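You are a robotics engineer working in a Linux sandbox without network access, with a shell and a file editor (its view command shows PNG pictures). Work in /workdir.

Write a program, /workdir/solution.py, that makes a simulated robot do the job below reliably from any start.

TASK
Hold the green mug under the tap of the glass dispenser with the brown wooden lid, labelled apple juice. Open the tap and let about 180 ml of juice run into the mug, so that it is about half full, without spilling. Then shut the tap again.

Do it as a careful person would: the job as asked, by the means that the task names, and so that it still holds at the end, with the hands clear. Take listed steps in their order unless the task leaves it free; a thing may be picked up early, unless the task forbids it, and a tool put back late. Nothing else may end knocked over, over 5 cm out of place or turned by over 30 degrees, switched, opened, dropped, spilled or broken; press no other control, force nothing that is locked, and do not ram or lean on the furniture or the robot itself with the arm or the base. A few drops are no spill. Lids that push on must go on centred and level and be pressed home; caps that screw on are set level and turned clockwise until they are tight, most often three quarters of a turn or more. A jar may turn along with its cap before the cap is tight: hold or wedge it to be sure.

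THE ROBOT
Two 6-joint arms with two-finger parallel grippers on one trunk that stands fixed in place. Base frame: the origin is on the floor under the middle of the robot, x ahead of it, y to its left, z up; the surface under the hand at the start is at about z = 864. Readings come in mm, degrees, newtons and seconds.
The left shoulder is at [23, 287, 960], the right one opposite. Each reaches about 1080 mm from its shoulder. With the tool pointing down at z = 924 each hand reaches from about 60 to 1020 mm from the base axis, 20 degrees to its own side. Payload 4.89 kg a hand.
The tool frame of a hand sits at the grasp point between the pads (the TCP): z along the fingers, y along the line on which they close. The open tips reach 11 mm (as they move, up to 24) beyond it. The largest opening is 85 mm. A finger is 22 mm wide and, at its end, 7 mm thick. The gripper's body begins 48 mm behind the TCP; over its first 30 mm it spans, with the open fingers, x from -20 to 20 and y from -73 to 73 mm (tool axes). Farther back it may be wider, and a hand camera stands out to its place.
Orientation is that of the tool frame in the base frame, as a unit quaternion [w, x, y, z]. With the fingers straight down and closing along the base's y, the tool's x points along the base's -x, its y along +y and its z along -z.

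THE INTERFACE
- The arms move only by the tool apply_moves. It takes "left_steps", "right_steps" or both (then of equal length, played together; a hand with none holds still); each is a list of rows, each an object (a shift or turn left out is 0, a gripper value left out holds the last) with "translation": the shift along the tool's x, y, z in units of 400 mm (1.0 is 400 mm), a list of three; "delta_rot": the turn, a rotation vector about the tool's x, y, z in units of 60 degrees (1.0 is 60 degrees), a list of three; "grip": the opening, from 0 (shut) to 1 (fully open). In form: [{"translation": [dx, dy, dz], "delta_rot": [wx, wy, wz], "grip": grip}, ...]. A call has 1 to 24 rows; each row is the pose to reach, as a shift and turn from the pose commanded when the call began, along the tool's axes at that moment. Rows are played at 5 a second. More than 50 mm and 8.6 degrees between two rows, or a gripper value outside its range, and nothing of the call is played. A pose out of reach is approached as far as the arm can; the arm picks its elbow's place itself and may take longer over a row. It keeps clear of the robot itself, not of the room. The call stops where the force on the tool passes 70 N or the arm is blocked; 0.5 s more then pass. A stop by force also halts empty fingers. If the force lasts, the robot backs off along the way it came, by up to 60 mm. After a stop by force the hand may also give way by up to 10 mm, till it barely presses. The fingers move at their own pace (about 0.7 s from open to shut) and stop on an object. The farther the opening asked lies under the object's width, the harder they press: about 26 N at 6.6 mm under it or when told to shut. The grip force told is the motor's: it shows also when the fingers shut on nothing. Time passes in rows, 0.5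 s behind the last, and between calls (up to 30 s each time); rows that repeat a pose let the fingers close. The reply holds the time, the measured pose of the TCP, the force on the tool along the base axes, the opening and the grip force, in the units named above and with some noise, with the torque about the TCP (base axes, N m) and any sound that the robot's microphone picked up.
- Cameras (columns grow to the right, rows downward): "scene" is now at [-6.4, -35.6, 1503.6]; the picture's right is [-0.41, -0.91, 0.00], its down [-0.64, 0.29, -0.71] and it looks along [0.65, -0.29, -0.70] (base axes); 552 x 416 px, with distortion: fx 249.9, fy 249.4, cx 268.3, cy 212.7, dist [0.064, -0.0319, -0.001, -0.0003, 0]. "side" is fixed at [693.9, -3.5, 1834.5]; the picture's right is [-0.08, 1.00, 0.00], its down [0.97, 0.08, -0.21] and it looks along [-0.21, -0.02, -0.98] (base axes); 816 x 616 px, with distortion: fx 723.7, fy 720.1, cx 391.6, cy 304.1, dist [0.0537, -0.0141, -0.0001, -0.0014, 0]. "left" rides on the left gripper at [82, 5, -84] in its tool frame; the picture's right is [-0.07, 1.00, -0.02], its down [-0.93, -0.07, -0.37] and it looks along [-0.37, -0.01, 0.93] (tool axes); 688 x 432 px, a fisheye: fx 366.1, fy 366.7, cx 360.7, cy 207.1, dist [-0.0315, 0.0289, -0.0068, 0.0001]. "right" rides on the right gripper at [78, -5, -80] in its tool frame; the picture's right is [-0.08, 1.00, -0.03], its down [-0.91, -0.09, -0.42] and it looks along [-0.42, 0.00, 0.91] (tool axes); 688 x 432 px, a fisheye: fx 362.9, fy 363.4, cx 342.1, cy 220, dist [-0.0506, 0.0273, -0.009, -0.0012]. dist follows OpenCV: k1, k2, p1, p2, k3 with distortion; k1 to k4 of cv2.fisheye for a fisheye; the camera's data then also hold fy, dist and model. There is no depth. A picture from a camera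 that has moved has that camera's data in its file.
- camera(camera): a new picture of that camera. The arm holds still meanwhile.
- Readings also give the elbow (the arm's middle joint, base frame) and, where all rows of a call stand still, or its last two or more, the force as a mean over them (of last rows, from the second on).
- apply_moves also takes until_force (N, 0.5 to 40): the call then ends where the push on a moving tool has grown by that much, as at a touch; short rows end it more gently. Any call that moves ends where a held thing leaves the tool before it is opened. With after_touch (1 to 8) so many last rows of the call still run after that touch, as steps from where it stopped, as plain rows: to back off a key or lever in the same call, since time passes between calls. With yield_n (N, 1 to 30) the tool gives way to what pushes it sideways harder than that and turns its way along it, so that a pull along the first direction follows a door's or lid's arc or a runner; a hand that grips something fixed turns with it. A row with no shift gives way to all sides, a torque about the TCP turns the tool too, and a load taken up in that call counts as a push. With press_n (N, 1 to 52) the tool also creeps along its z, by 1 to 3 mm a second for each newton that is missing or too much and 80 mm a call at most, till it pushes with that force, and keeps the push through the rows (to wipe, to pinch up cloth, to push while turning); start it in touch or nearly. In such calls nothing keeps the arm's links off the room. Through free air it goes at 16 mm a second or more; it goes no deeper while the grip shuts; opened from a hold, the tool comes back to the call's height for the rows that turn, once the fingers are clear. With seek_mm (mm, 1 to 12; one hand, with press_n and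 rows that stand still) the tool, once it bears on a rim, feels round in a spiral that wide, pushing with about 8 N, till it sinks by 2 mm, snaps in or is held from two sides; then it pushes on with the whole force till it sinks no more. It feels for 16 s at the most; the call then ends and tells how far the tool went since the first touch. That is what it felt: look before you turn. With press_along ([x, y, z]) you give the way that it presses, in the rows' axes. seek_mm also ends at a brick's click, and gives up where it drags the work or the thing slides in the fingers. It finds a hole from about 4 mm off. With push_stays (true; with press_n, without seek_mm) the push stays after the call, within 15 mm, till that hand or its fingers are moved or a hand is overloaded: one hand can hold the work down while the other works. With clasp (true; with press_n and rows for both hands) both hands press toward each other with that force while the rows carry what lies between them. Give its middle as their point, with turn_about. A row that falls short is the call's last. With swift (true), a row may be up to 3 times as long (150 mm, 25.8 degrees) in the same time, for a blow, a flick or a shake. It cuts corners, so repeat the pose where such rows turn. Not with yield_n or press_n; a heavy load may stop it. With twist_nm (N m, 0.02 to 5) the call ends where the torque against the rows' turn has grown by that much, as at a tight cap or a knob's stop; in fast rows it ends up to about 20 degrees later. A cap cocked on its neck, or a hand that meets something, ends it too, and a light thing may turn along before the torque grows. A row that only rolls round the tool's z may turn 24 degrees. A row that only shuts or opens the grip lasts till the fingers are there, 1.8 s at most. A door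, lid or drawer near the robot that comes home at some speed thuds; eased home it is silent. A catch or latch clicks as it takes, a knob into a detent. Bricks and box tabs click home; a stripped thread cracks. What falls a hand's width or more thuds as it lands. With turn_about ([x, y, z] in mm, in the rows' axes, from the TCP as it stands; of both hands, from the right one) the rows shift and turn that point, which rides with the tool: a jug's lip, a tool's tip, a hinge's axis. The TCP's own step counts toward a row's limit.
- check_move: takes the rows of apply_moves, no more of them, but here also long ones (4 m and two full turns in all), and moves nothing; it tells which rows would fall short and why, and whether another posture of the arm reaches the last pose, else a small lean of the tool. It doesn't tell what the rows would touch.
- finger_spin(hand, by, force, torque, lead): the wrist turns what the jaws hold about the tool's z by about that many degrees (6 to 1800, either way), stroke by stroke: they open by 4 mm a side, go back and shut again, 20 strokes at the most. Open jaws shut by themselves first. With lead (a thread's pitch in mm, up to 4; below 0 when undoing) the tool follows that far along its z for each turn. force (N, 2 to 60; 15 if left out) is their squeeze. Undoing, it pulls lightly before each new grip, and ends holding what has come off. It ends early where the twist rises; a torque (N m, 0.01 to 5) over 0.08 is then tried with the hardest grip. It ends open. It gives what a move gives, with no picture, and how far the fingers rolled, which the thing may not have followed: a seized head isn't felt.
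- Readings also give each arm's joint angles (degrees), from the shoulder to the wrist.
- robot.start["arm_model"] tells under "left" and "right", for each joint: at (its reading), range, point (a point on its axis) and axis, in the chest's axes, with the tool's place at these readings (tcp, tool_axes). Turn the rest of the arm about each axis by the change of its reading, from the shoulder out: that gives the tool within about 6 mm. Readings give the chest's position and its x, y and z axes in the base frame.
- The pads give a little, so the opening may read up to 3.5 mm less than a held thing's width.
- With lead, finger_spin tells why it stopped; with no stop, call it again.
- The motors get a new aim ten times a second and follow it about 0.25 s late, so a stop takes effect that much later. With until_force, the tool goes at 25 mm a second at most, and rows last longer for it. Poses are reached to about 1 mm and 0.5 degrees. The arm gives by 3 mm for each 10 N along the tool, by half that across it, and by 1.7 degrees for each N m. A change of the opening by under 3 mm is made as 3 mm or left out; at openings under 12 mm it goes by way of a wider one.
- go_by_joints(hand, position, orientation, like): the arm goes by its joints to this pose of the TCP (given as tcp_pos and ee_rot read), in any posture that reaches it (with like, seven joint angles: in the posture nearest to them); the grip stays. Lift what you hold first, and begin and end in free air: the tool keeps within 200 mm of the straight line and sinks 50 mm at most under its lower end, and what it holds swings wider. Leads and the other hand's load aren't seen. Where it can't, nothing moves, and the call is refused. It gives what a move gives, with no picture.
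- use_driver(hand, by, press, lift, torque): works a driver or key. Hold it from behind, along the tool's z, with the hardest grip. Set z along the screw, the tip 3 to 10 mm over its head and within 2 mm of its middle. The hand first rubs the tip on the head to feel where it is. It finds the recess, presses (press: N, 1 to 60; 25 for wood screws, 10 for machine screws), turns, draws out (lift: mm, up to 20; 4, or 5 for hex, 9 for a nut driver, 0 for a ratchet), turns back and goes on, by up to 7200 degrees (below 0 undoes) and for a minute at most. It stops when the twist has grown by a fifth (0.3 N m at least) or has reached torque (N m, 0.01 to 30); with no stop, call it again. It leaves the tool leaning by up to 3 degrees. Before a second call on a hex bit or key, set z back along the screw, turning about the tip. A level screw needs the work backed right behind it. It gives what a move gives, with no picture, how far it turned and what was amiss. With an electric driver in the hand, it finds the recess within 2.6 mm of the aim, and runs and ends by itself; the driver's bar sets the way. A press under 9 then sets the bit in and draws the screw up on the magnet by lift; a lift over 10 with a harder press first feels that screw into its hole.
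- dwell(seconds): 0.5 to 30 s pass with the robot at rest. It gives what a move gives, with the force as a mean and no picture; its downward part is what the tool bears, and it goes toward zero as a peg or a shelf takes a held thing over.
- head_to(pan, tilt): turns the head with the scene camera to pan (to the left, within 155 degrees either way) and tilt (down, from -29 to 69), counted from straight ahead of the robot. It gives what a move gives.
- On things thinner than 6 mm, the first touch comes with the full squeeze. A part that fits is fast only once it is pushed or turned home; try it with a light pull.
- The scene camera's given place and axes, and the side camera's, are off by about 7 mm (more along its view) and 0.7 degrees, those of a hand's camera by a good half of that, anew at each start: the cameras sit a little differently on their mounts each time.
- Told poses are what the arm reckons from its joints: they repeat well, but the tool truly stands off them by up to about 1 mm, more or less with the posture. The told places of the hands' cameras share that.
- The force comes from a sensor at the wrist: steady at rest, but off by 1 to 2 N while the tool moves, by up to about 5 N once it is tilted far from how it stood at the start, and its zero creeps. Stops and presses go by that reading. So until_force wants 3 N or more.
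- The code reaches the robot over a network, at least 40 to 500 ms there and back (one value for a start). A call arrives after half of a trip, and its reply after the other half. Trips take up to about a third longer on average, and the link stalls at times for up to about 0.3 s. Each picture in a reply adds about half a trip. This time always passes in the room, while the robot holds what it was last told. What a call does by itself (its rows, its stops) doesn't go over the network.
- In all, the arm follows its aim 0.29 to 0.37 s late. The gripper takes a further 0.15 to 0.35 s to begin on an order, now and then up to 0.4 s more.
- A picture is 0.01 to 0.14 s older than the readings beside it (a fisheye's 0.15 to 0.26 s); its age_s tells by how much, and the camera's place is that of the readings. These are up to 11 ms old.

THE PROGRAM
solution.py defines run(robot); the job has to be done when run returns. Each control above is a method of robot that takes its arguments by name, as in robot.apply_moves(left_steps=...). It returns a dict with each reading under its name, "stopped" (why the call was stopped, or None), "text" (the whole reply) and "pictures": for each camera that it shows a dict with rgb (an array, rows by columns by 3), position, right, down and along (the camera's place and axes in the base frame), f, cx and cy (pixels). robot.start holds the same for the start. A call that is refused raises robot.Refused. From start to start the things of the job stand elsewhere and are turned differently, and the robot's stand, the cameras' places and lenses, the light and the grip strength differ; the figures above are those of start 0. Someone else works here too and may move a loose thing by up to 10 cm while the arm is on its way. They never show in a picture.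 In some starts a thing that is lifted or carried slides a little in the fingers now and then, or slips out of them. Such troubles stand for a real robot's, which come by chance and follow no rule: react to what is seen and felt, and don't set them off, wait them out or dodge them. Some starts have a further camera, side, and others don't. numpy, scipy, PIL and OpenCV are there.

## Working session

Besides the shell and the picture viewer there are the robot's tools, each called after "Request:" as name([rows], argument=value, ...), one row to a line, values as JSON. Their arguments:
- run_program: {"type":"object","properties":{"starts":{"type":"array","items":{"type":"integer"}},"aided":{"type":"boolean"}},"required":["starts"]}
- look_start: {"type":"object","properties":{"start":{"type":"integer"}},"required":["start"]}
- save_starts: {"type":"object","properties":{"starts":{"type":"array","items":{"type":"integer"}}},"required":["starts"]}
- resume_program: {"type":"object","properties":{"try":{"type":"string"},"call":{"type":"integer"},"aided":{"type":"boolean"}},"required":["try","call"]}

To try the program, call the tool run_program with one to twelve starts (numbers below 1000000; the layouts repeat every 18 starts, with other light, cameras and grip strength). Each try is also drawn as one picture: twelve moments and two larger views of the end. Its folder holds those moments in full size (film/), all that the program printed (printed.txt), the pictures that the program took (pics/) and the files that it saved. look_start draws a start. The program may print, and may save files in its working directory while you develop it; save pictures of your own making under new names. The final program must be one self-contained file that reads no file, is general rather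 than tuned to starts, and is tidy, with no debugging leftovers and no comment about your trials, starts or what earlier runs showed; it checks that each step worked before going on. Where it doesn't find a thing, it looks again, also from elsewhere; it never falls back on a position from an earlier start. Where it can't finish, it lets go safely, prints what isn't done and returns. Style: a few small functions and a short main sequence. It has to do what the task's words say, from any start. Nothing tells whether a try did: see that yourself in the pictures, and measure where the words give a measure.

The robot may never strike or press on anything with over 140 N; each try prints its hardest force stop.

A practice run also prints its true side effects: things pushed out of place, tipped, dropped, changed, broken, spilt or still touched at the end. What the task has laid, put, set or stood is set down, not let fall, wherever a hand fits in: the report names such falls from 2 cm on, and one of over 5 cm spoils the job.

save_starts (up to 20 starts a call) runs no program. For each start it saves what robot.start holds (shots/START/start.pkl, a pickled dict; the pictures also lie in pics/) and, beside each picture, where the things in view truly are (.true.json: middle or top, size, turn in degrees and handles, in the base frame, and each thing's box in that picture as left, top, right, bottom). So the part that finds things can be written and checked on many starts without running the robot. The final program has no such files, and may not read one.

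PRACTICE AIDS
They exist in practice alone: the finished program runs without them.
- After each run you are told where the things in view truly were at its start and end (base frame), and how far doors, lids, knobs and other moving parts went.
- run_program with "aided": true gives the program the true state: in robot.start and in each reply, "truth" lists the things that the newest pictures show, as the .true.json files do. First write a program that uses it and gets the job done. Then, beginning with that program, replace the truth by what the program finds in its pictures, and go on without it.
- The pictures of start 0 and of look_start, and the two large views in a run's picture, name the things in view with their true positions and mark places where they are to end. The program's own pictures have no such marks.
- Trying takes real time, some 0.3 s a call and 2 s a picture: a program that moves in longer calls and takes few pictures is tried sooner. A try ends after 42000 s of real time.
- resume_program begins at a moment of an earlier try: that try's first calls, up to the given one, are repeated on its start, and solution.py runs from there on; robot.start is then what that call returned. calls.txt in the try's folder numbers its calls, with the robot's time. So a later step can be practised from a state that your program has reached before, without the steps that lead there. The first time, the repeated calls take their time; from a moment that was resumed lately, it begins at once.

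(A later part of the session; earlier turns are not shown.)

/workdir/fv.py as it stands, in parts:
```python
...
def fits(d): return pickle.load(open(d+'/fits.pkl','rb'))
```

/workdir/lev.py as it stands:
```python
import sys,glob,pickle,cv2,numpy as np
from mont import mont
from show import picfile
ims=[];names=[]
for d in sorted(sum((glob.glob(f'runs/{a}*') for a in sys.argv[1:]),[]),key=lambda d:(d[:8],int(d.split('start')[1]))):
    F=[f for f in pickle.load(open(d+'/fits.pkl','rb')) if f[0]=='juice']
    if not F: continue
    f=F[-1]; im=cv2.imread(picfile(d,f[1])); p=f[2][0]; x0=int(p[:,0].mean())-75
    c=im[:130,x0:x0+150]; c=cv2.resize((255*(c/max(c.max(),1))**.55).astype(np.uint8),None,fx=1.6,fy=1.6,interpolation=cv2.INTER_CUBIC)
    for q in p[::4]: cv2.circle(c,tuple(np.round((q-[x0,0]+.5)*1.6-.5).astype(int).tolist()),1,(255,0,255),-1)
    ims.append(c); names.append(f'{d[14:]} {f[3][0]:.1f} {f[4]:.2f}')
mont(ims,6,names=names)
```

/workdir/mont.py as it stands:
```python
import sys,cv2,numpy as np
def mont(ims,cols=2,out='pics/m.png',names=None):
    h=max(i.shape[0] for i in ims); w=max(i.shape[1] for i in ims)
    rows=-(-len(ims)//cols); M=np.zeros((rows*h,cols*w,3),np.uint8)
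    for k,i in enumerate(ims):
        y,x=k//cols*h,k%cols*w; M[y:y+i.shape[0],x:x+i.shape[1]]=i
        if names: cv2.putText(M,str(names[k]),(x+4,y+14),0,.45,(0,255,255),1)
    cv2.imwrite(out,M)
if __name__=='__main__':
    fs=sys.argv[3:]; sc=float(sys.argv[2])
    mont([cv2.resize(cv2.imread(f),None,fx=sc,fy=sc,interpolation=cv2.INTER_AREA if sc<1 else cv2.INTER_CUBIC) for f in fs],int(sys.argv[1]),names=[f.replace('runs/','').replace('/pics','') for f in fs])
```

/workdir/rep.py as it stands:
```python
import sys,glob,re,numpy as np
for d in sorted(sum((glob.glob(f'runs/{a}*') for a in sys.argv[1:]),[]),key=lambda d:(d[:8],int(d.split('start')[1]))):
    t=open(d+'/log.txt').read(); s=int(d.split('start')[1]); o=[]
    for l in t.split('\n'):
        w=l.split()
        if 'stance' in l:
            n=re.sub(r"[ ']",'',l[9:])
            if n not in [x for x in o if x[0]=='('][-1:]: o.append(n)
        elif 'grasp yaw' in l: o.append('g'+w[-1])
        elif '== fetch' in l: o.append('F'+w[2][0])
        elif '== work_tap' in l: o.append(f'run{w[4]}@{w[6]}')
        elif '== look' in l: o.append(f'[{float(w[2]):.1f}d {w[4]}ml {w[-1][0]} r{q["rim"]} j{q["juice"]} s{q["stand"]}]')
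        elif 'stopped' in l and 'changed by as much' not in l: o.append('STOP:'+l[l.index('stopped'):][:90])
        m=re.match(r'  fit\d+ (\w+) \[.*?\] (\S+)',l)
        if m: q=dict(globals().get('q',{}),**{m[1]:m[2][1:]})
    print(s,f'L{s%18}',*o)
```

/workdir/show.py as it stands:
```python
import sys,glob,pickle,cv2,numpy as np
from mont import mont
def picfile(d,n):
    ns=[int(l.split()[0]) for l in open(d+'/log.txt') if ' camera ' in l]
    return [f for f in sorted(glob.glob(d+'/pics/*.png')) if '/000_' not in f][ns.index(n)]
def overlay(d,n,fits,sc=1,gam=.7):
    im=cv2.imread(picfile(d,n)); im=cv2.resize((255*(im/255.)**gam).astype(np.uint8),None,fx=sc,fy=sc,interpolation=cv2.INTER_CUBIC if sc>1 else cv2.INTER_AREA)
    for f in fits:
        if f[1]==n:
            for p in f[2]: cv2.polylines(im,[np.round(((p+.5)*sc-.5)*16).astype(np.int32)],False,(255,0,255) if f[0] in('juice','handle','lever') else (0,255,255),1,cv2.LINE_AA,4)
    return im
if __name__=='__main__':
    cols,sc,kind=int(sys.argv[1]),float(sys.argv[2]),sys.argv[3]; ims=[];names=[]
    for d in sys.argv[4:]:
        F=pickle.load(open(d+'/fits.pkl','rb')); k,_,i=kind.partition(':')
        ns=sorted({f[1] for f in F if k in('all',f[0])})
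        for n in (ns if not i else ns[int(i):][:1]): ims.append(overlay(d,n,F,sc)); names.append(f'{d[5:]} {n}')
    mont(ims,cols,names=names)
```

Request:
run_program(starts=[16,34,52,70,124,2,11,15], aided=true)

```text
start 16: the program ran to its end; ended at 169 s after 87 calls; force stops 0; side effects: none; picture: runs/019_start16/film.png
truly, at the start (base frame, mm): mug middle [908.0, -24.0, 899.0], turned -141.0 degrees; water jug middle [586.0, 363.0, 938.0], turned -99.0 degrees; juice glass middle [689.0, 146.0, 903.0], turned -168.0 degrees
truly, at the end (base frame, mm): mug middle [988.0, 164.0, 899.0], turned -91.0 degrees; water jug middle [586.0, 363.0, 938.0], turned -99.0 degrees
truly, parts that move: water filter tap turns from 0 (shut) to 60 (open) degrees: 0 at the start, 0 to 0 on the way, 0 at the end; juice dispenser tap turns from 0 (shut) to 60 (open) degrees: 0 at the start, 0 to 25.6 on the way, 0 at the end; maple syrup pump slides from 0 (shut) to 13 (open) mm: -0 at the start, -0 to -0 on the way, -0 at the end; buffet top drawer slides from 0 (shut) to 380 (open) mm: 0 at the start, 0 to 0 on the way, 0 at the end
Done: about 177 ml are in the mug, the tap is shut.

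start 34: the program ran to its end; ended at 252 s after 151 calls; force stops 0; side effects: none; picture: runs/019_start34/film.png
truly, at the start (base frame, mm): mug middle [908.0, -24.0, 899.0], turned -141.0 degrees
truly, at the end (base frame, mm): mug middle [982.0, 170.0, 899.0], turned -89.0 degrees; water jug middle [586.0, 363.0, 938.0], turned -99.0 degrees
truly, parts that move: water filter tap turns from 0 (shut) to 60 (open) degrees: 0 at the start, 0 to 0 on the way, 0 at the end; juice dispenser tap turns from 0 (shut) to 60 (open) degrees: 0 at the start, 0 to 17 on the way, 0 at the end; maple syrup pump slides from 0 (shut) to 13 (open) mm: -0 at the start, -0 to -0 on the way, -0 at the end; buffet top drawer slides from 0 (shut) to 380 (open) mm: 0 at the start, 0 to 0 on the way, 0 at the end; granola dispenser crank turns from 0 (shut) to 360 (open) degrees: 0 at the start, 0 to 0 on the way, 0 at the end
Done: about 175 ml are in the mug, the tap is shut.

start 52: the program ran to its end; ended at 458 s after 215 calls; force stops 0; side effects: none; picture: runs/019_start52/film.png
truly, at the start (base frame, mm): mug middle [908.0, -24.0, 899.0], turned -141.0 degrees
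truly, at the end (base frame, mm): mug middle [982.0, 166.0, 899.0], turned -91.0 degrees; water jug middle [584.0, 367.0, 938.0], turned -96.0 degrees
truly, parts that move: juice dispenser tap turns from 0 (shut) to 60 (open) degrees: 0 at the start, 0 to 24.3 on the way, 0 at the end; water filter tap turns from 0 (shut) to 60 (open) degrees: 0 at the start, 0 to 0 on the way, 0 at the end; maple syrup pump slides from 0 (shut) to 13 (open) mm: -0 at the start, -0 to -0 on the way, -0 at the end; granola dispenser crank turns from 0 (shut) to 360 (open) degrees: 0 at the start, 0 to 0 on the way, 0 at the end; buffet top drawer slides from 0 (shut) to 380 (open) mm: 0 at the start, 0 to 0 on the way, -0 at the end
Done: about 184 ml are in the mug, the tap is shut.

start 70: the program ran to its end; ended at 213 s after 102 calls; force stops 0; side effects: none; picture: runs/019_start70/film.png
truly, at the start (base frame, mm): mug middle [908.0, -24.0, 899.0], turned -141.0 degrees
truly, at the end (base frame, mm): mug middle [984.0, 171.0, 899.0], turned -89.0 degrees; water jug middle [586.0, 363.0, 938.0], turned -99.0 degrees
truly, parts that move: water filter tap turns from 0 (shut) to 60 (open) degrees: 0 at the start, 0 to 0 on the way, 0 at the end; juice dispenser tap turns from 0 (shut) to 60 (open) degrees: 0 at the start, 0 to 26.7 on the way, 0 at the end; maple syrup pump slides from 0 (shut) to 13 (open) mm: -0 at the start, -0 to -0 on the way, -0 at the end; buffet top drawer slides from 0 (shut) to 380 (open) mm: 0 at the start, 0 to 0 on the way, 0 at the end
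Done: about 174 ml are in the mug, the tap is shut.

start 124: the program ran to its end; ended at 254 s after 106 calls; force stops 0; side effects: none; picture: runs/019_start124/film.png
truly, at the start (base frame, mm): mug middle [908.0, -24.0, 899.0], turned -141.0 degrees; water jug middle [586.0, 363.0, 938.0], turned -99.0 degrees; juice glass middle [689.0, 146.0, 903.0], turned -168.0 degrees
truly, at the end (base frame, mm): mug middle [983.0, 167.0, 899.0], turned -90.0 degrees; water jug middle [586.0, 363.0, 938.0], turned -99.0 degrees
truly, parts that move: water filter tap turns from 0 (shut) to 60 (open) degrees: 0 at the start, 0 to 0 on the way, 0 at the end; juice dispenser tap turns from 0 (shut) to 60 (open) degrees: 0 at the start, 0 to 26.1 on the way, 0 at the end; maple syrup pump slides from 0 (shut) to 13 (open) mm: -0 at the start, -0 to -0 on the way, -0 at the end; buffet top drawer slides from 0 (shut) to 380 (open) mm: 0 at the start, 0 to 0 on the way, 0 at the end
Not done: the mug holds about 217 ml.

start 2: the program ran to its end; ended at 125 s after 70 calls; force stops 0; side effects: none; picture: runs/019_start2/film.png
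truly, at the start (base frame, mm): mug middle [475.0, -92.0, 898.0], turned -21.0 degrees; water filter tap middle [536.0, 234.0, 1059.0], turned to 0.0 degrees (shut 0.0, open 60.0); filter upper tank middle [645.0, 240.0, 1183.0], turned -87.0 degrees; granola dispenser crank middle [667.0, -392.0, 1046.0], turned to 0.0 degrees (shut 0.0, open 360.0); juice dispenser tap middle [579.0, -46.0, 1059.0], turned to 0.0 degrees (shut 0.0, open 60.0); water filter middle [618.0, 238.0, 992.0], turned -87.0 degrees; juice dispenser lid middle [684.0, -42.0, 1224.0], turned -88.0 degrees; mini apricot jam middle [460.0, -301.0, 877.0], turned -120.0 degrees; mini cherry jam middle [478.0, -231.0, 877.0], turned -86.0 degrees; mini apricot jam middle [412.0, -289.0, 877.0], turned -103.0 degrees; mini honey middle [444.0, -369.0, 877.0], turned -116.0 degrees; mini cherry jam middle [428.0, -219.0, 877.0], turned -86.0 degrees; mini honey middle [394.0, -355.0, 877.0], turned -78.0 degrees; jam tray middle [439.0, -331.0, 862.0], turned -104.0 degrees; maple syrup pump middle [771.0, -194.0, 1029.0], slid to -0.0 (shut 0.0, open 13.0); juice dispenser middle [657.0, -43.0, 1032.0], turned -88.0 degrees
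truly, at the end (base frame, mm): mug middle [547.0, -72.0, 898.0], turned -77.0 degrees; water filter tap middle [536.0, 234.0, 1059.0], turned to 0.0 degrees (shut 0.0, open 60.0); filter upper tank middle [645.0, 240.0, 1183.0], turned -87.0 degrees; granola dispenser lid middle [742.0, -392.0, 1354.0], turned -90.0 degrees; water filter middle [618.0, 238.0, 992.0], turned -87.0 degrees; granola dispenser crank middle [667.0, -392.0, 1046.0], turned to 0.0 degrees (shut 0.0, open 360.0); water jug middle [407.0, 420.0, 937.0], turned -140.0 degrees; juice dispenser lid middle [683.0, -42.0, 1224.0], turned -88.0 degrees; juice dispenser tap middle [579.0, -46.0, 1059.0], turned to 0.0 degrees (shut 0.0, open 60.0); juice glass middle [379.0, 291.0, 902.0], turned -124.0 degrees; mini honey middle [394.0, -355.0, 877.0], turned -78.0 degrees; mini apricot jam middle [412.0, -289.0, 877.0], turned -103.0 degrees; juice glass middle [377.0, 185.0, 902.0], turned -140.0 degrees
truly, parts that move: water filter tap turns from 0 (shut) to 60 (open) degrees: 0 at the start, 0 to 0 on the way, 0 at the end; granola dispenser crank turns from 0 (shut) to 360 (open) degrees: 0 at the start, 0 to 0 on the way, 0 at the end; juice dispenser tap turns from 0 (shut) to 60 (open) degrees: 0 at the start, 0 to 26.4 on the way, 0 at the end; maple syrup pump slides from 0 (shut) to 13 (open) mm: -0 at the start, -0 to -0 on the way, -0 at the end; buffet top drawer slides from 0 (shut) to 380 (open) mm: 0 at the start, 0 to 0 on the way, 0 at the end
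Done: about 188 ml are in the mug, the tap is shut.

start 11: the program ran to its end; ended at 174 s after 96 calls; force stops 0; side effects: none; picture: runs/019_start11/film.png
truly, at the start (base frame, mm): mug middle [867.0, 123.0, 904.0], turned 131.0 degrees; mini honey middle [591.0, -287.0, 884.0], turned -132.0 degrees; mini plum jam middle [526.0, -317.0, 884.0], turned -156.0 degrees; mini apricot jam middle [654.0, -262.0, 884.0], turned -156.0 degrees; mini honey middle [610.0, -336.0, 884.0], turned -170.0 degrees; mini plum jam middle [546.0, -365.0, 884.0], turned -143.0 degrees; mini apricot jam middle [673.0, -308.0, 884.0], turned -174.0 degrees; jam tray middle [637.0, -309.0, 868.0], turned -157.0 degrees; mini cherry jam middle [720.0, -233.0, 884.0], turned -139.0 degrees; mini cherry jam middle [740.0, -280.0, 884.0], turned -139.0 degrees; granola dispenser crank middle [800.0, -437.0, 1052.0], turned to 0.0 degrees (shut 0.0, open 360.0); juice dispenser tap middle [935.0, -151.0, 1065.0], turned to 0.0 degrees (shut 0.0, open 60.0)
truly, at the end (base frame, mm): mug middle [906.0, -120.0, 904.0], turned 130.0 degrees
truly, parts that move: granola dispenser crank turns from 0 (shut) to 360 (open) degrees: 0 at the start, 0 to 0 on the way, 0 at the end; juice dispenser tap turns from 0 (shut) to 60 (open) degrees: 0 at the start, 0 to 23.9 on the way, -0 at the end; maple syrup pump slides from 0 (shut) to 13 (open) mm: -0 at the start, -0 to -0 on the way, -0 at the end; water filter tap turns from 0 (shut) to 60 (open) degrees: 0 at the start, 0 to 0 on the way, 0 at the end; buffet top drawer slides from 0 (shut) to 380 (open) mm: 0 at the start, 0 to 0 on the way, 0 at the end
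Done: about 176 ml are in the mug, the tap is shut.

start 15: the program ran to its end; ended at 89 s after 41 calls; force stops 0; side effects: mug tipped; picture: runs/019_start15/film.png
truly, at the start (base frame, mm): mug middle [432.0, 151.0, 907.0], turned 6.0 degrees; juice dispenser lid middle [650.0, 304.0, 1233.0], turned -28.0 degrees; mini apricot jam middle [390.0, -63.0, 887.0], turned -67.0 degrees; mini cherry jam middle [363.0, 4.0, 887.0], turned -51.0 degrees; mini apricot jam middle [437.0, -45.0, 887.0], turned -85.0 degrees; granola dispenser crank middle [658.0, -76.0, 1055.0], turned to 0.0 degrees (shut 0.0, open 360.0); mini cherry jam middle [410.0, 22.0, 887.0], turned -50.0 degrees; mini honey middle [414.0, -127.0, 887.0], turned -43.0 degrees; mini honey middle [463.0, -109.0, 887.0], turned -81.0 degrees; jam tray middle [437.0, -81.0, 871.0], turned -68.0 degrees; mini plum jam middle [443.0, -192.0, 887.0], turned -67.0 degrees; juice dispenser tap middle [601.0, 211.0, 1069.0], turned to 0.0 degrees (shut 0.0, open 60.0); mini plum jam middle [491.0, -173.0, 887.0], turned -55.0 degrees; juice dispenser middle [638.0, 280.0, 1041.0], turned -28.0 degrees; water filter tap middle [510.0, 570.0, 1069.0], turned to 0.0 degrees (shut 0.0, open 60.0); granola dispenser lid middle [734.0, -71.0, 1363.0], turned -87.0 degrees
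truly, at the end (base frame, mm): mug middle [359.0, 179.0, 891.0], turned -80.0 degrees; juice dispenser lid middle [650.0, 304.0, 1233.0], turned -28.0 degrees; juice dispenser tap middle [601.0, 211.0, 1069.0], turned to 0.0 degrees (shut 0.0, open 60.0); corn flakes dispenser lid middle [748.0, -321.0, 1363.0], turned -87.0 degrees; juice dispenser middle [638.0, 280.0, 1041.0], turned -28.0 degrees; water filter tap middle [510.0, 570.0, 1069.0], turned to 0.0 degrees (shut 0.0, open 60.0); corn flakes dispenser crank middle [673.0, -325.0, 1055.0], turned to 0.0 degrees (shut 0.0, open 360.0); filter upper tank middle [617.0, 595.0, 1192.0], turned -77.0 degrees; juice glass middle [403.0, 369.0, 911.0], turned 151.0 degrees; granola dispenser lid middle [734.0, -71.0, 1363.0], turned -87.0 degrees; cereal bowl middle [452.0, -389.0, 892.0], turned -177.0 degrees; juice glass middle [398.0, 480.0, 911.0], turned -168.0 degrees
truly, parts that move: granola dispenser crank turns from 0 (shut) to 360 (open) degrees: 0 at the start, 0 to 0 on the way, 0 at the end; juice dispenser tap turns from 0 (shut) to 60 (open) degrees: 0 at the start, 0 to 0 on the way, 0 at the end; water filter tap turns from 0 (shut) to 60 (open) degrees: 0 at the start, 0 to 0 on the way, 0 at the end; corn flakes dispenser crank turns from 0 (shut) to 360 (open) degrees: 0 at the start, 0 to 0 on the way, 0 at the end; maple syrup pump slides from 0 (shut) to 13 (open) mm: -0 at the start, -0 to -0 on the way, -0 at the end
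Setback: the mug was not seen standing where it was expected.
Setback: the upright mug and the juice dispenser were not both found.
Setback: the upright mug and the juice dispenser were not both found.
Not done: no juice is in the mug.
```

```bash
cd /workdir && python3 rep.py 019; cut -c1-170 runs/019_start15/log.txt | sed -n 20,75p; python3 lev.py 019
```

```text
2 L2 (1,B,-40,18)(-1,0,60) gL-26 (-1,B,40,18)(1,0,60) gR93 FT [0.9d 0ml T r.52 j.45 s.57] run180@7.5 [1.0d 188ml T r.48 j.62 s.58]
11 L11 (1,B,-40,18)(-1,0,60) gL-61 gL-65 gL-65 FF gL-67 FT [0.0d 0ml T r.51 j.35 s.57] run180@7.1 [0.0d 176ml T r.51 j.66 s.57]
15 L15 (1,B,-40,18)(-1,0,60) gL16 gL115
16 L16 (-1,H,60,10)(1,0,55) gL15>-61 gR11>81 FT gRh74 FT [2.1d 0ml T r.81 j.39 s.65] run180@7.9 [2.5d 177ml T r.80 j.88 s.66]
34 L16 (-1,H,50,10)(1,0,55) gL20>-60 (-1,H,60,10)(1,0,55) gR12>81 FT gRh74 gRh75 FF gRh57 FT [0.6d 0ml T r.77 j.42 s.61] run180@6.0 [0.7d 139ml T r.76 j.92 s.60] [1.1d 138ml T r.76 j.92 s.60] run179@6.0 [0.3d 158ml T r.75 j.89 s.60] [0.3d 159ml T r.75 j.88 s.60] run181@4.3 [1.0d 175ml T r.78 j.88 s.62]
52 L16 (-1,H,60,10)(1,10,55) gL16>-60 gR11>80 FT gRh73 FF gL32>-65 FT gL-54>45 FT gRh57 FT [0.6d 0ml T r.79 j.53 s.63] run131@6.0 [0.8d 160ml F r.78 j.86 s.65] gL30>20 FT gRh56 FF gRh55 FT [0.5d 158ml T r.81 j.90 s.63] run178@7.3 [0.9d 184ml T r.80 j.89 s.64]
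70 L16 (-1,H,60,10)(1,0,55) gL13>-62 (-1,H,60,10)(1,10,55) gR12>80 FT gRh59 FF gRh59 FT [1.3d 0ml T r.77 j.49 s.63] run180@8.6 [1.9d 174ml T r.75 j.93 s.65]
124 L16 (-1,H,60,10)(1,0,55) gR66>40 (-1,H,60,10)(1,10,55) gL-71>41 FT gL2>-69 FT gRh79 FT [1.3d 0ml T r.78 j.49 s.62] run180@7.1 [1.3d 217ml T r.77 j.88 s.61]
  stance (1, 'B', -40, 18) (-1, 0, 60)
  grasp yaw L16
9 17.3 R 15  [531.5, 50.9, 1136.2] F [-0.6, -0.1, 1.0] w 85.2 0.0  
10 18.4 dwell [-0.4, 0.6, 0.91] [-0.87, -0.49, 0.96]
11 camera right
   TRUE mug [418.7 153.6 952. ] -29.0 0
   TRUE tap [ 650.5  303.6 1046.    61.9] 0.0
  fit6 finger [-2.8 -2.6  0.3] 0.78 [0.73, 0.8, 0.8]
  fit7 stand [ 646.8  298.5 1045.6   62.9] 0.70 
12 20.9 R 5  [580.4, 169.5, 1146.3] F [-0.8, -0.3, 0.5] w 85.2 0.1  
13 22.1 dwell [-0.2, 0.95, -0.07] [-0.86, -0.17, 0.8]
14 camera right
   TRUE mug [418.7 153.6 952. ] -29.0 0
   TRUE tap [ 650.5  303.6 1046.    61.9] 0.0
  fit8 finger [-2.7 -2.6  0.3] 0.78 [0.73, 0.8, 0.8, 0.81]
  fit9 stand [ 650.6  302.7 1043.8   61.3] 0.63 [0.66, 0.59]
15 27.7 R 19  [380.6, -320.0, 1319.6] F [-1.1, 0.5, 0.9] w 85.2 0.1  
16 30.3 L 9  [405.9, 131.7, 1166.0] F [-0.2, 0.3, 0.1] w 85.2 0.0  
17 31.4 dwell [-0.13, 0.25, 0.08] [-1.09, 0.32, 0.79]
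18 camera left
   TRUE mug [418.7 153.6 952. ] -29.0 0
   TRUE tap [ 650.5  303.6 1046.    61.9] 0.0
  fit10 finger [ 4.9  1.9 -9.7] 0.61 [0.71, 0.48, 0.63]
  fit11 mug [418.4 152.3 952.7] 0.61 
  fit12 handle [-29.7] 0.66 
  stance (1, 'B', -40, 18) (-1, 0, 60)
  grasp yaw L115
19 37.5 L 20  [443.3, 100.3, 987.2] F [0.2, -1.3, 0.1] w 85.2 0.0  
20 38.6 dwell [-0.04, -1.43, 0.19] [-1.36, -0.18, 0.57]
21 camera left
   TRUE mug [360.7 192.5 936. ] -115.0 89
   TRUE tap [ 650.5  303.6 1046.    61.9] 0.0
  fit13 finger [ 4.8  1.8 -9.9] 0.58 [0.72, 0.47, 0.63, 0.5]
  fit14 mug [418.1 152.5 952.7] 0.33 [0.61, 0.04]
  fit15 handle [-75.7] 0.19 
22 44.1 L 20  [418.0, 153.5, 1143.4] F [0.0, -0.3, 0.5] w 85.2 0.0  
23 45.3 dwell [-0.15, -0.44, 0.3] [-1.0, -0.11, 0.93]
24 camera left
   TRUE mug [360.7 192.5 936. ] -115.0 89
   TRUE tap [ 650.5  303.6 1046.    61.9] 0.0
  fit16 finger [ 4.6  1.9 -9.9] 0.58 [0.47, 0.63, 0.5, 0.71]
25 49.0 L 9  [379.1, 319.2, 1320.2] F [0.4, 0.7, -0.7] w 85.2 0.0  
27 camera scene
   TRUE mug [360.7 192.5 936. ] -115.0 89
   TRUE tap [ 650.5  303.6 1046.    61.9] 0.0
  fit17 handle [-20.3] 0.28 
  fit18 dispenser [ 660.2  294.2 1035.1   62.5] 0.67 
  fit19 stand [ 618.7  575.3 1038.1   11.8] 0.60 
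29 camera scene
   TRUE mug [360.7 192.5 936. ] -115.0 89
   TRUE tap [ 650.5  303.6 1046.    61.9] 0.0
  fit20 mug [377.7 182.1 935.4] 0.40 
  fit21 handle [-105.5] 0.33 
  fit22 dispenser [ 664.2  297.6 1039.6   62. ] 0.68 
  fit23 stand [ 623.6  579.9 1042.6   11.7] 0.57 
31 camera scene
```

View /workdir/runs/019_start15/film.png

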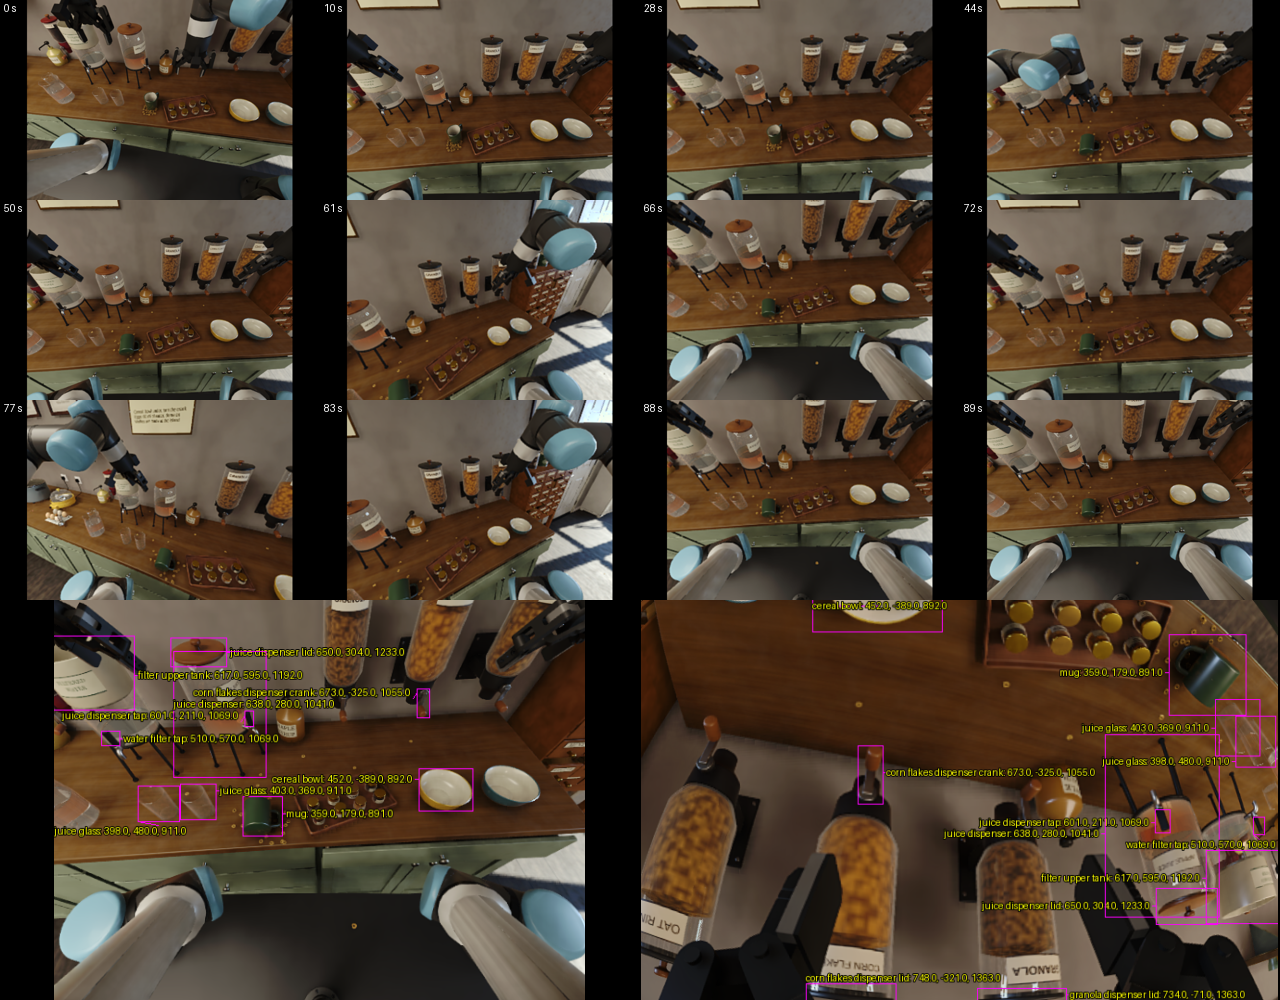

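```bash
cd /workdir && for s in 34 70; do echo "=== $s"; grep -v "finger\|TRUE tap\|camera" runs/019_start$s/log.txt | awk '/grasp yaw Rh/{p=1} p' | cut -c1-150 | head -75; done
```

```text
=== 34
  grasp yaw Rh74
37 72.5 R 6  [884.3, -45.9, 960.8] F [-1.6, 1.3, 0.3] w 85.1 0.1  
38 73.5 dwell [1.47, 1.16, -1.56] [-1.51, 1.22, 0.44]
   TRUE mug [947.8  19.6 944. ] -107.0 0
  fit20 mug [920.5  80.3 943.2] 0.44 [0.76, 0.11]
  fit21 handle [-97.] 0.29 
40 75.9 R 6  [817.9, 20.9, 1102.2] F [-1.7, 0.8, 0.4] w 85.1 0.1  
41 76.9 dwell [1.44, 0.61, -1.35] [-1.53, 0.65, 0.71]
   TRUE mug [947.8  19.6 944. ] -107.0 0
  fit23 mug [951.4  21.1 941.9] 0.75 
  fit24 handle [-104.7] 0.47 [0.1, 0.84]
  stance (-1, 'H', 60, 10) (1, 0, 55)
  grasp yaw Rh75
43 80.3 R 8  [917.6, -106.3, 959.4] F [-1.6, 1.2, 0.8] w 85.1 0.0  
44 81.4 dwell [2.07, 0.81, -1.62] [-1.81, 0.81, 0.47]
   TRUE mug [947.8  19.6 944. ] -107.0 0
  fit26 mug [948.8  20.7 944.3] 0.54 [0.74, 0.34]
  fit27 handle [-121.6] 0.33 
46 83.5 R 2  [917.5, -106.4, 959.2] F [-1.8, 0.8, 0.3] w 45.2 0.0  
47 87.4 R 8 5 [930.4, -50.8, 906.7] F [-2.0, 0.3, 0.5] w 45.2 0.1  
48 88.9 dwell [2.06, 0.81, -1.69] [-2.15, 0.46, 0.52]
49 90.8 R 2  [930.4, -50.8, 906.7] F [-2.1, 0.5, 0.7] w 10.8 24.5  
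50 92.1 R 3  [930.4, -50.8, 921.4] F [-1.8, 0.8, -1.4] w 10.8 23.9  
51 93.7 dwell [2.07, 0.82, -1.71] [-1.7, 0.82, -1.69]
52 101.9 R 13 6 [945.2, 122.3, 922.4] F [-2.7, 0.9, 0.3] w 10.4 24.4  
53 103.4 dwell [2.05, 0.79, -1.72] [-2.54, 1.0, -0.09]
== fetch_mug False amount 0 flow 7.7 placed False
54 104.9 R 16 5 [945.5, 121.8, 922.3] F [-2.1, 1.4, 1.4] w 10.4 24.3 stopped in row 5 (right hand): the force on the tool changed by as much as was as
55 106.8 R 2  [945.4, 121.9, 922.1] F [-2.4, 1.2, 0.7] w 84.8 0.0  
56 108.7 R 6  [913.8, 74.3, 977.5] F [-1.7, 1.3, 0.4] w 84.8 0.0  
57 109.8 R 2  [913.7, 74.7, 977.3] F [-1.8, 1.4, 0.4] w 84.8 0.2  
58 111.6 R 5  [859.7, 100.5, 1095.6] F [-2.1, 1.2, 0.3] w 84.8 0.0  
59 112.6 dwell [1.89, 0.7, -1.43] [-1.81, 1.34, 0.76]
   TRUE mug [980.8 175.1 944. ] -124.0 0
  fit29 mug [986.8 178.3 942.5] 0.81 
  fit30 handle [-122.9] 0.40 
  stance (-1, 'H', 60, 10) (1, 0, 55)
  grasp yaw Rh57
61 115.8 R 6  [915.3, 67.5, 959.1] F [-2.2, 1.1, 1.0] w 84.8 0.0  
62 116.8 dwell [1.65, 0.44, -1.41] [-2.48, 1.2, 0.97]
   TRUE mug [980.8 175.1 944. ] -124.0 0
  fit32 mug [983.8 176.6 945. ] 0.59 [0.79, 0.39]
  fit33 handle [-138.7] 0.23 
64 119.0 R 2  [915.4, 67.4, 959.4] F [-2.6, 1.4, 0.9] w 44.8 0.1  
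65 122.7 R 8 5 [942.7, 114.1, 907.0] F [-2.0, 1.1, 0.7] w 44.8 0.0  
66 124.3 dwell [1.63, 0.39, -1.42] [-2.01, 1.07, 0.8]
67 126.0 R 2  [942.7, 114.0, 907.2] F [-1.9, 1.0, 0.9] w 10.8 26.8  
68 127.3 R 3  [943.7, 114.4, 921.8] F [-2.0, 1.3, -1.5] w 10.8 27.0  
69 128.9 dwell [1.67, 0.4, -1.43] [-2.12, 1.4, -1.29]
70 129.9 R 1 6 [944.3, 122.2, 922.3] F [-2.3, 1.7, -0.9] w 10.8 25.9  
71 131.4 dwell [1.63, 0.41, -1.43] [-2.15, 1.28, -0.86]
== fetch_mug True amount 0 flow 7.7 placed False
72 136.4 L 21  [963.0, 192.8, 1136.2] F [2.1, 0.4, -1.8] w 85.1 0.1  
73 137.5 dwell [2.01, 0.43, -1.74] [-2.09, 1.2, -0.8]
   TRUE mug [984.8 183.1 959. ] -124.0 0
  fit35 stand [1113.1  180.4 1039.1   -5.2] 0.61 
  fit36 rim [985.5 183.  959.4] 0.77 
  fit37 juice [67.9] 0.42 
  fit38 lever [0.6] 0.95 
== look_at_tap 0.5562367054340822 amount 0 flow 7.7 placed True
75 140.0 L 3  [980.0, 192.3, 1111.1] F [2.4, 0.6, -1.3] w 42.5 0.1  
76 142.3 L 4 5 [1003.7, 190.3, 1078.5] F [1.7, 0.6, -1.7] w 42.5 0.0  
77 144.0 L 2  [1003.8, 190.4, 1078.3] F [1.7, 1.1, -1.6] w 18.0 28.5  
78 145.5 L 4  [987.6, 191.6, 1071.7] F [6.7, -1.2, -2.9] w 18.0 28.8  
79 146.6 dwell [7.21, -1.44, -3.38] [-2.62, 1.11, -1.27]
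80 147.6 dwell [7.13, -1.54, -3.44] [-2.62, 1.1, -1.22]
81 148.7 dwell [7.03, -1.53, -3.42] [-2.63, 1.1, -1.28]
82 149.7 dwell [6.92, -1.49, -3.43] [-2.63, 1.08, -1.35]
83 150.8 dwell [6.68, -1.37, -3.52] [-2.64, 1.11, -1.39]
84 151.8 dwell [6.54, -1.28, -3.65] [-2.65, 1.11, -1.42]
85 152.9 dwell [6.49, -1.29, -3.72] [-2.6, 1.13, -1.5]
86 154.0 dwell [6.48, -1.29, -3.7] [-2.6, 1.11, -1.52]
87 155.0 dwell [6.44, -1.3, -3.74] [-2.57, 1.09, -1.61]
88 156.1 dwell [6.43, -1.32, -3.75] [-2.63, 1.08, -1.63]
89 157.1 dwell [6.32, -1.07, -3.75] [-2.5, 0.84, -1.6]
=== 70
  grasp yaw Rh59
37 81.8 R 6  [859.7, -37.2, 958.7] F [-1.1, 0.2, 1.2] w 85.2 0.0  
38 83.1 dwell [-0.34, 1.18, 1.75] [-1.28, 0.44, 1.1]
   TRUE mug [922.5  73.1 944. ] -123.0 0
  fit20 mug [923.5  72.9 945.2] 0.47 [0.69, 0.26]
  fit21 handle [-133.7] 0.29 
40 85.8 R 2  [860.1, -37.2, 958.5] F [-1.3, 0.3, 0.7] w 45.2 0.1  
41 89.7 R 8 5 [885.0, 9.9, 907.0] F [-0.9, -0.1, 1.6] w 45.2 0.1  
42 91.5 dwell [-0.27, 1.2, 1.7] [-0.92, -0.12, 2.0]
43 93.6 R 2  [884.8, 9.7, 907.0] F [-1.7, -0.6, 1.8] w 10.8 65.6  
44 95.4 R 3  [885.0, 9.9, 922.1] F [-1.0, 0.1, -2.9] w 10.8 66.4  
45 97.2 dwell [-0.26, 1.2, 1.69] [-1.02, 0.04, -2.94]
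46 100.3 R 9 6 [906.8, 49.8, 922.1] F [-0.6, 1.7, 1.6] w 10.4 64.5 stopped in row 4 (right hand): the force on the tool changed by as much as was aske
47 102.1 dwell [0.73, 0.68, 2.12] [-1.17, 0.85, 3.49]
== fetch_mug False amount 0 flow 7.7 placed False
48 103.7 R 16 5 [906.5, 49.4, 922.0] F [-1.0, 0.5, 2.7] w 10.4 64.5 stopped in row 4 (right hand): the force on the tool changed by as much as was ask
49 105.8 R 2  [906.9, 49.6, 921.4] F [-1.2, 0.2, 1.7] w 85.2 0.0  
50 107.9 R 6  [875.9, 1.2, 977.2] F [-1.3, 0.3, 1.2] w 85.2 0.0  
51 109.2 R 2  [876.0, 1.4, 977.3] F [-1.3, 0.1, 1.2] w 85.2 0.1  
52 111.3 R 6  [846.6, 52.3, 1119.1] F [-0.3, -1.0, 1.0] w 85.2 0.1  
53 112.6 dwell [0.57, 1.04, 1.92] [-0.4, -0.5, 0.98]
   TRUE mug [941.5 103.1 944. ] -123.0 0
  fit23 mug [944.4 103.5 942.7] 0.69 
  fit24 handle [-121.3] 0.54 
  stance (-1, 'H', 60, 10) (1, 10, 55)
  grasp yaw Rh59
55 116.3 R 6  [875.9, -9.1, 960.0] F [-1.4, 0.0, 1.7] w 85.2 0.0  
56 117.6 dwell [-0.2, 1.49, 1.88] [-1.45, 0.09, 1.68]
   TRUE mug [941.5 103.1 944. ] -123.0 0
  fit26 mug [942.4 102.  945.6] 0.48 [0.67, 0.3]
  fit27 handle [-136.5] 0.26 
58 120.3 R 2  [875.8, -8.9, 960.2] F [-1.3, 0.0, 1.7] w 45.2 0.0  
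59 124.2 R 8 5 [903.4, 39.1, 907.4] F [-1.0, -0.3, 1.2] w 45.2 0.1  
60 126.1 dwell [-0.2, 1.46, 1.88] [-1.13, -0.33, 1.28]
61 128.2 R 2  [903.4, 39.3, 908.1] F [-0.8, -0.1, 1.9] w 10.8 65.6  
62 130.1 R 3  [904.0, 38.9, 921.9] F [-0.8, 0.0, -2.8] w 10.8 66.2  
63 131.9 dwell [0.0, 1.4, 1.93] [-0.74, -0.11, -2.73]
64 138.1 R 9 6 [945.7, 122.5, 920.7] F [-0.9, -0.1, -2.4] w 10.8 65.4  
65 139.9 dwell [0.36, 1.6, 1.34] [-0.79, 0.09, -2.45]
== fetch_mug True amount 0 flow 7.7 placed False
66 145.9 L 21  [965.3, 184.5, 1136.5] F [-1.1, 2.3, 1.4] w 85.2 0.1  
67 147.2 dwell [-1.01, 2.09, 1.3] [-0.87, 0.24, -2.31]
   TRUE mug [987.8 184.1 957. ] -124.0 0
  fit29 stand [1115.5  180.  1038.2   -5.1] 0.63 
  fit30 rim [989.  184.5 958.8] 0.77 
  fit31 juice [66.6] 0.49 
  fit32 lever [1.3] 0.96 
== look_at_tap 1.3090213902824144 amount 0 flow 7.7 placed True
69 149.7 L 3  [982.3, 187.2, 1110.1] F [0.1, 2.2, 1.8] w 42.4 0.2  
70 153.1 L 4 5 [1005.3, 189.2, 1077.6] F [0.2, 1.6, 2.2] w 42.4 0.1  
71 155.0 L 2  [1005.5, 189.1, 1077.5] F [0.1, 1.8, 1.8] w 18.8 80.9  
72 156.7 L 4  [989.7, 190.3, 1070.4] F [1.0, 2.3, 2.8] w 18.8 80.7  
73 157.9 dwell [1.09, 3.92, 2.82] [-0.86, 0.29, -2.7]
74 159.2 dwell [0.17, 3.73, 3.01] [-0.83, 0.3, -2.77]
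75 160.5 dwell [-0.44, 3.49, 3.02] [-0.84, 0.34, -2.86]
76 161.8 dwell [-0.56, 3.23, 3.0] [-0.85, 0.29, -2.98]
77 163.0 dwell [-0.62, 3.04, 3.03] [-0.86, 0.31, -3.11]
78 164.3 dwell [-0.64, 2.96, 2.98] [-0.85, 0.31, -3.2]
79 165.6 dwell [-0.68, 2.89, 3.02] [-0.83, 0.3, -3.3]
80 166.8 dwell [-0.7, 2.9, 3.06] [-0.84, 0.31, -3.42]
81 168.1 dwell [-0.74, 2.86, 3.04] [-0.85, 0.36, -3.57]
82 169.4 dwell [-0.78, 2.79, 3.08] [-0.84, 0.36, -3.68]
83 170.7 dwell [-0.82, 2.71, 3.11] [-0.89, 0.41, -3.78]
84 172.0 dwell [-0.84, 2.67, 3.08] [-0.86, 0.37, -3.85]
85 173.2 dwell [-0.91, 2.58, 3.07] [-0.9, 0.38, -3.98]
86 174.5 dwell [-0.92, 2.54, 3.06] [-0.86, 0.35, -4.09]
87 178.6 L 7  [1008.9, 187.6, 1078.2] F [-5.6, 1.1, 2.1] w 18.8 79.4  
88 181.4 L 2  [1009.2, 187.7, 1078.0] F [-0.3, 2.8, 1.0] w 41.6 0.1  
89 183.3 L 5  [974.2, 184.5, 1137.0] F [-0.3, 1.7, 0.7] w 41.6 0.1  
90 185.3 L 2  [973.5, 184.5, 1137.5] F [0.4, 2.6, 1.4] w 85.2 0.1  
== work_tap None amount 180 flow 8.6 placed True
91 186.6 L 1  [965.4, 185.5, 1133.9] F [0.5, 2.1, 1.1] w 85.2 0.1  
92 187.8 dwell [0.34, 2.03, 1.3] [-1.04, -0.04, -4.33]
   TRUE mug [987.8 184.1 956. ] -124.0 0
  fit34 stand [1117.3  180.7 1038.2   -4. ] 0.65 
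```

View /workdir/pics/m.png

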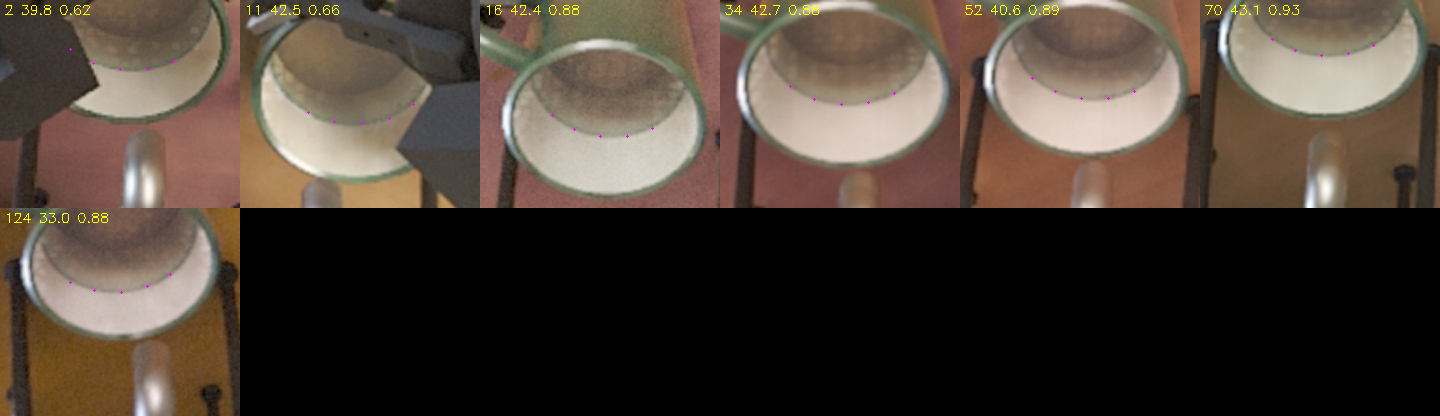

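```bash
cd /workdir && for s in 52 124; do echo "=== $s"; grep  "TRUE mug\|fit.* mug\|fit.* handle\|grasp yaw\|== fetch\|rim\|stopped" runs/019_start$s/log.txt | cut -c1-110 | uniq | head -60; done;  grep "TRUE tap" runs/019_start34/log.txt | uniq | sed -n '1,4p;$p'
```

```text
=== 52
   TRUE mug [920.6 -18.9 944. ] -176.0 0
  fit2 mug [910.7 -26.7 949.3] 0.78 
  fit3 mug [1250.3 -414.6  967.9] 0.45 
  fit4 handle [-28.7] 0.32 
  grasp yaw L16>-60
   TRUE mug [920.6 -18.9 944. ] -176.0 0
  fit12 mug [921.4 -19.8 944.6] 0.67 
  fit13 handle [-173.5] 0.60 
  grasp yaw R11>80
   TRUE mug [920.6 -18.9 944. ] -176.0 0
  fit15 mug [919.3 -18.3 945.9] 0.60 [0.66, 0.54]
  fit16 handle [-174.6] 0.21 
== fetch_mug True amount 0 flow 7.7 placed False
30 67.5 R 16 5 [920.9, 83.8, 923.6] F [-0.3, -0.2, -0.9] w 80.8 37.6 stopped in row 12 (right hand): the force
   TRUE mug [922.   85.6 944. ] -108.0 0
  fit18 mug [925.5  87.5 942.2] 0.77 
  fit19 handle [-106.7] 0.80 
  grasp yaw Rh73
   TRUE mug [922.   85.6 944. ] -108.0 0
  fit21 mug [920.5  84.7 946.3] 0.53 [0.75, 0.3]
  fit22 handle [-120.9] 0.25 
== fetch_mug False amount 0 flow 7.7 placed False
48 105.5 R 16 5 [947.2, 121.5, 908.0] F [-2.2, 0.3, 0.5] w 10.8 36.2 stopped in row 11 (right hand): the force
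   TRUE mug [991.2 181.9 944. ] -126.0 0
  fit24 mug [997.4 186.8 941.8] 0.80 
  fit25 handle [72.1] 0.30 
  grasp yaw L32>-65
   TRUE mug [991.2 181.9 944. ] -126.0 0
  fit27 mug [992.6 182.5 945.5] 0.62 [0.77, 0.47]
  fit28 handle [-122.8] 0.37 
== fetch_mug True amount 0 flow 7.7 placed False
67 153.1 L 16 5 [921.6, 84.3, 925.1] F [2.4, 1.1, -0.9] w 80.0 45.7 stopped in row 11 (left hand): the force o
   TRUE mug [921.3  85.2 944. ] 137.0 0
  fit30 mug [920.7  84.7 944.9] 0.67 
  fit31 handle [136.4] 0.40 
  grasp yaw L-54>45
   TRUE mug [921.3  85.2 944. ] 137.0 0
  fit33 mug [921.5  84.6 944.6] 0.48 [0.67, 0.29]
  fit34 handle [139.] 0.20 
== fetch_mug True amount 0 flow 7.7 placed False
85 189.9 L 16 5 [955.3, 132.7, 923.8] F [-0.6, 0.1, -2.1] w 81.1 38.3 stopped in row 11 (left hand): the force
   TRUE mug [955. 132. 944.] -125.0 0
  fit36 mug [954.3 131.9 944.9] 0.64 
  fit37 handle [-123.1] 0.82 
  grasp yaw Rh57
   TRUE mug [955. 132. 944.] -125.0 0
  fit39 mug [953.4 132.4 946. ] 0.50 [0.64, 0.36]
  fit40 handle [-51.2] 0.27 
== fetch_mug True amount 0 flow 7.7 placed False
   TRUE mug [991.2 180.9 955. ] -126.0 1
  fit43 rim [988.3 179.5 957.6] 0.79 
   TRUE mug [991.2 181.9 949. ] -126.0 7
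  fit48 rim [984.5 183.5 956.6] 0.78 
134 284.1 R 16 5 [947.8, 121.9, 918.4] F [-1.7, 1.1, -2.8] w 10.8 35.8 stopped in row 4 (right hand): the forc
   TRUE mug [992.9 172.5 944. ] -116.0 0
  fit52 mug [998.  175.9 941.9] 0.80 
  fit53 handle [-114.9] 0.65 
  grasp yaw L30>20
   TRUE mug [992.9 172.5 944. ] -116.0 0
  fit55 mug [994.5 173.2 944.8] 0.62 [0.77, 0.47]
=== 124
   TRUE mug [920.6 -18.9 944. ] -176.0 0
  fit2 mug [935.4  -7.8 941.4] 0.80 
  fit3 mug [1266.  -395.9  966. ] 0.44 
  fit4 handle [26.] 0.32 
  grasp yaw R66>40
   TRUE mug [920.6 -18.9 944. ] -176.0 0
  fit12 mug [925.  -17.4 943.2] 0.71 
  fit13 handle [64.] 0.29 
  grasp yaw L-71>41
   TRUE mug [920.6 -18.9 944. ] -176.0 0
  fit15 mug [921.2 -19.2 945.7] 0.55 [0.71, 0.39]
  fit16 handle [153.7] 0.18 
== fetch_mug True amount 0 flow 7.7 placed False
31 86.5 L 16 5 [953.6, 131.1, 924.7] F [-0.4, -0.5, 1.3] w 79.9 53.2 stopped in row 12 (left hand): the force 
   TRUE mug [964.9 141.5 944. ] -33.0 0
  fit18 mug [962.3 141.3 945.7] 0.62 
  fit19 handle [-33.3] 0.31 
  grasp yaw L2>-69
   TRUE mug [964.9 141.5 944. ] -33.0 0
  fit21 mug [962.9 141.  946.1] 0.58 [0.61, 0.54]
  fit22 handle [-39.6] 0.22 
== fetch_mug True amount 0 flow 7.7 placed False
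49 127.4 L 16 5 [919.6, 82.1, 925.3] F [0.1, 0.0, 0.4] w 80.9 58.6 stopped in row 13 (left hand): the force on
   TRUE mug [919.8  80.6 944. ] -103.0 0
  fit24 mug [916.6  81.9 947.2] 0.59 
  fit25 handle [-101.3] 0.78 
  grasp yaw Rh79
   TRUE mug [919.8  80.6 944. ] -103.0 0
  fit27 mug [917.   81.7 946.8] 0.45 [0.59, 0.31]
  fit28 handle [-118.4] 0.30 
== fetch_mug True amount 0 flow 7.7 placed False
   TRUE mug [987. 180. 956.] -125.0 0
  fit31 rim [984.2 178.3 959.7] 0.78 
   TRUE mug [987. 180. 955.] -125.0 1
  fit36 rim [983.4 178.  959.7] 0.77 
99 237.8 R 16 5 [944.9, 119.8, 909.0] F [0.4, -0.7, 1.2] w 10.8 46.2 stopped in row 12 (right hand): the force
   TRUE mug [987. 180. 944.] -125.0 0
  fit39 mug [989.8 192.3 950.6] 0.75 
   TRUE tap [1116.7  180.6 1038.    -4.6] 0.0
   TRUE tap [1114.7  181.6 1038.    -4.6] 16.7
   TRUE tap [1114.7  181.6 1038.    -4.6] 16.8
   TRUE tap [1114.7  181.6 1038.    -4.6] 16.9
   TRUE tap [1114.7  179.6 1038.    -4.6] 0.0
```

```bash
cd /workdir && cat fv.py mont.py; cat > t16.py <<'E'
from fv import *
from show import picfile, overlay
from mont import mont
import cv2
ims=[];names=[]
for d,i in (('019_start52',25),('019_start124',13),('019_start124',19),('019_start34',30),('019_start52',31),('019_start52',22)):
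    d='runs/'+d; F=fits(d); f=F[i]; m=F[i-1]; c=np.vstack(m[2]).mean(0).astype(int)
    im=cv2.imread(picfile(d,f[1])); im=cv2.copyMakeBorder(im,120,120,120,120,0)[c[1]:c[1]+240,c[0]:c[0]+240]
    ims.append(cv2.resize((255*(im/255.)**.6).astype(np.uint8),None,fx=1.6,fy=1.6,interpolation=cv2.INTER_CUBIC)); names.append(d[9:]+f' {i}')
mont(ims,3,names=names)
E
python3 t16.py
```

```text
import glob,pickle,json,cv2,numpy as np
import main as M
from show import picfile
def view_of(d,f):
    p=picfile(d,f[1]); j=json.load(open(p[:-4]+'.json')); j['rgb']=cv2.imread(p)[...,::-1].copy()
    v=M.View(j); v.eye=f[5]; return v
def dirs(*a): return sorted(sum((glob.glob(f'runs/{x}*') for x in a),[]),key=lambda d:(d[:8],int(d.split('start')[1])))
def fits(d): return pickle.load(open(d+'/fits.pkl','rb'))
import sys,cv2,numpy as np
def mont(ims,cols=2,out='pics/m.png',names=None):
    h=max(i.shape[0] for i in ims); w=max(i.shape[1] for i in ims)
    rows=-(-len(ims)//cols); M=np.zeros((rows*h,cols*w,3),np.uint8)
    for k,i in enumerate(ims):
        y,x=k//cols*h,k%cols*w; M[y:y+i.shape[0],x:x+i.shape[1]]=i
        if names: cv2.putText(M,str(names[k]),(x+4,y+14),0,.45,(0,255,255),1)
    cv2.imwrite(out,M)
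if __name__=='__main__':
    fs=sys.argv[3:]; sc=float(sys.argv[2])
    mont([cv2.resize(cv2.imread(f),None,fx=sc,fy=sc,interpolation=cv2.INTER_AREA if sc<1 else cv2.INTER_CUBIC) for f in fs],int(sys.argv[1]),names=[f.replace('runs/','').replace('/pics','') for f in fs])
```

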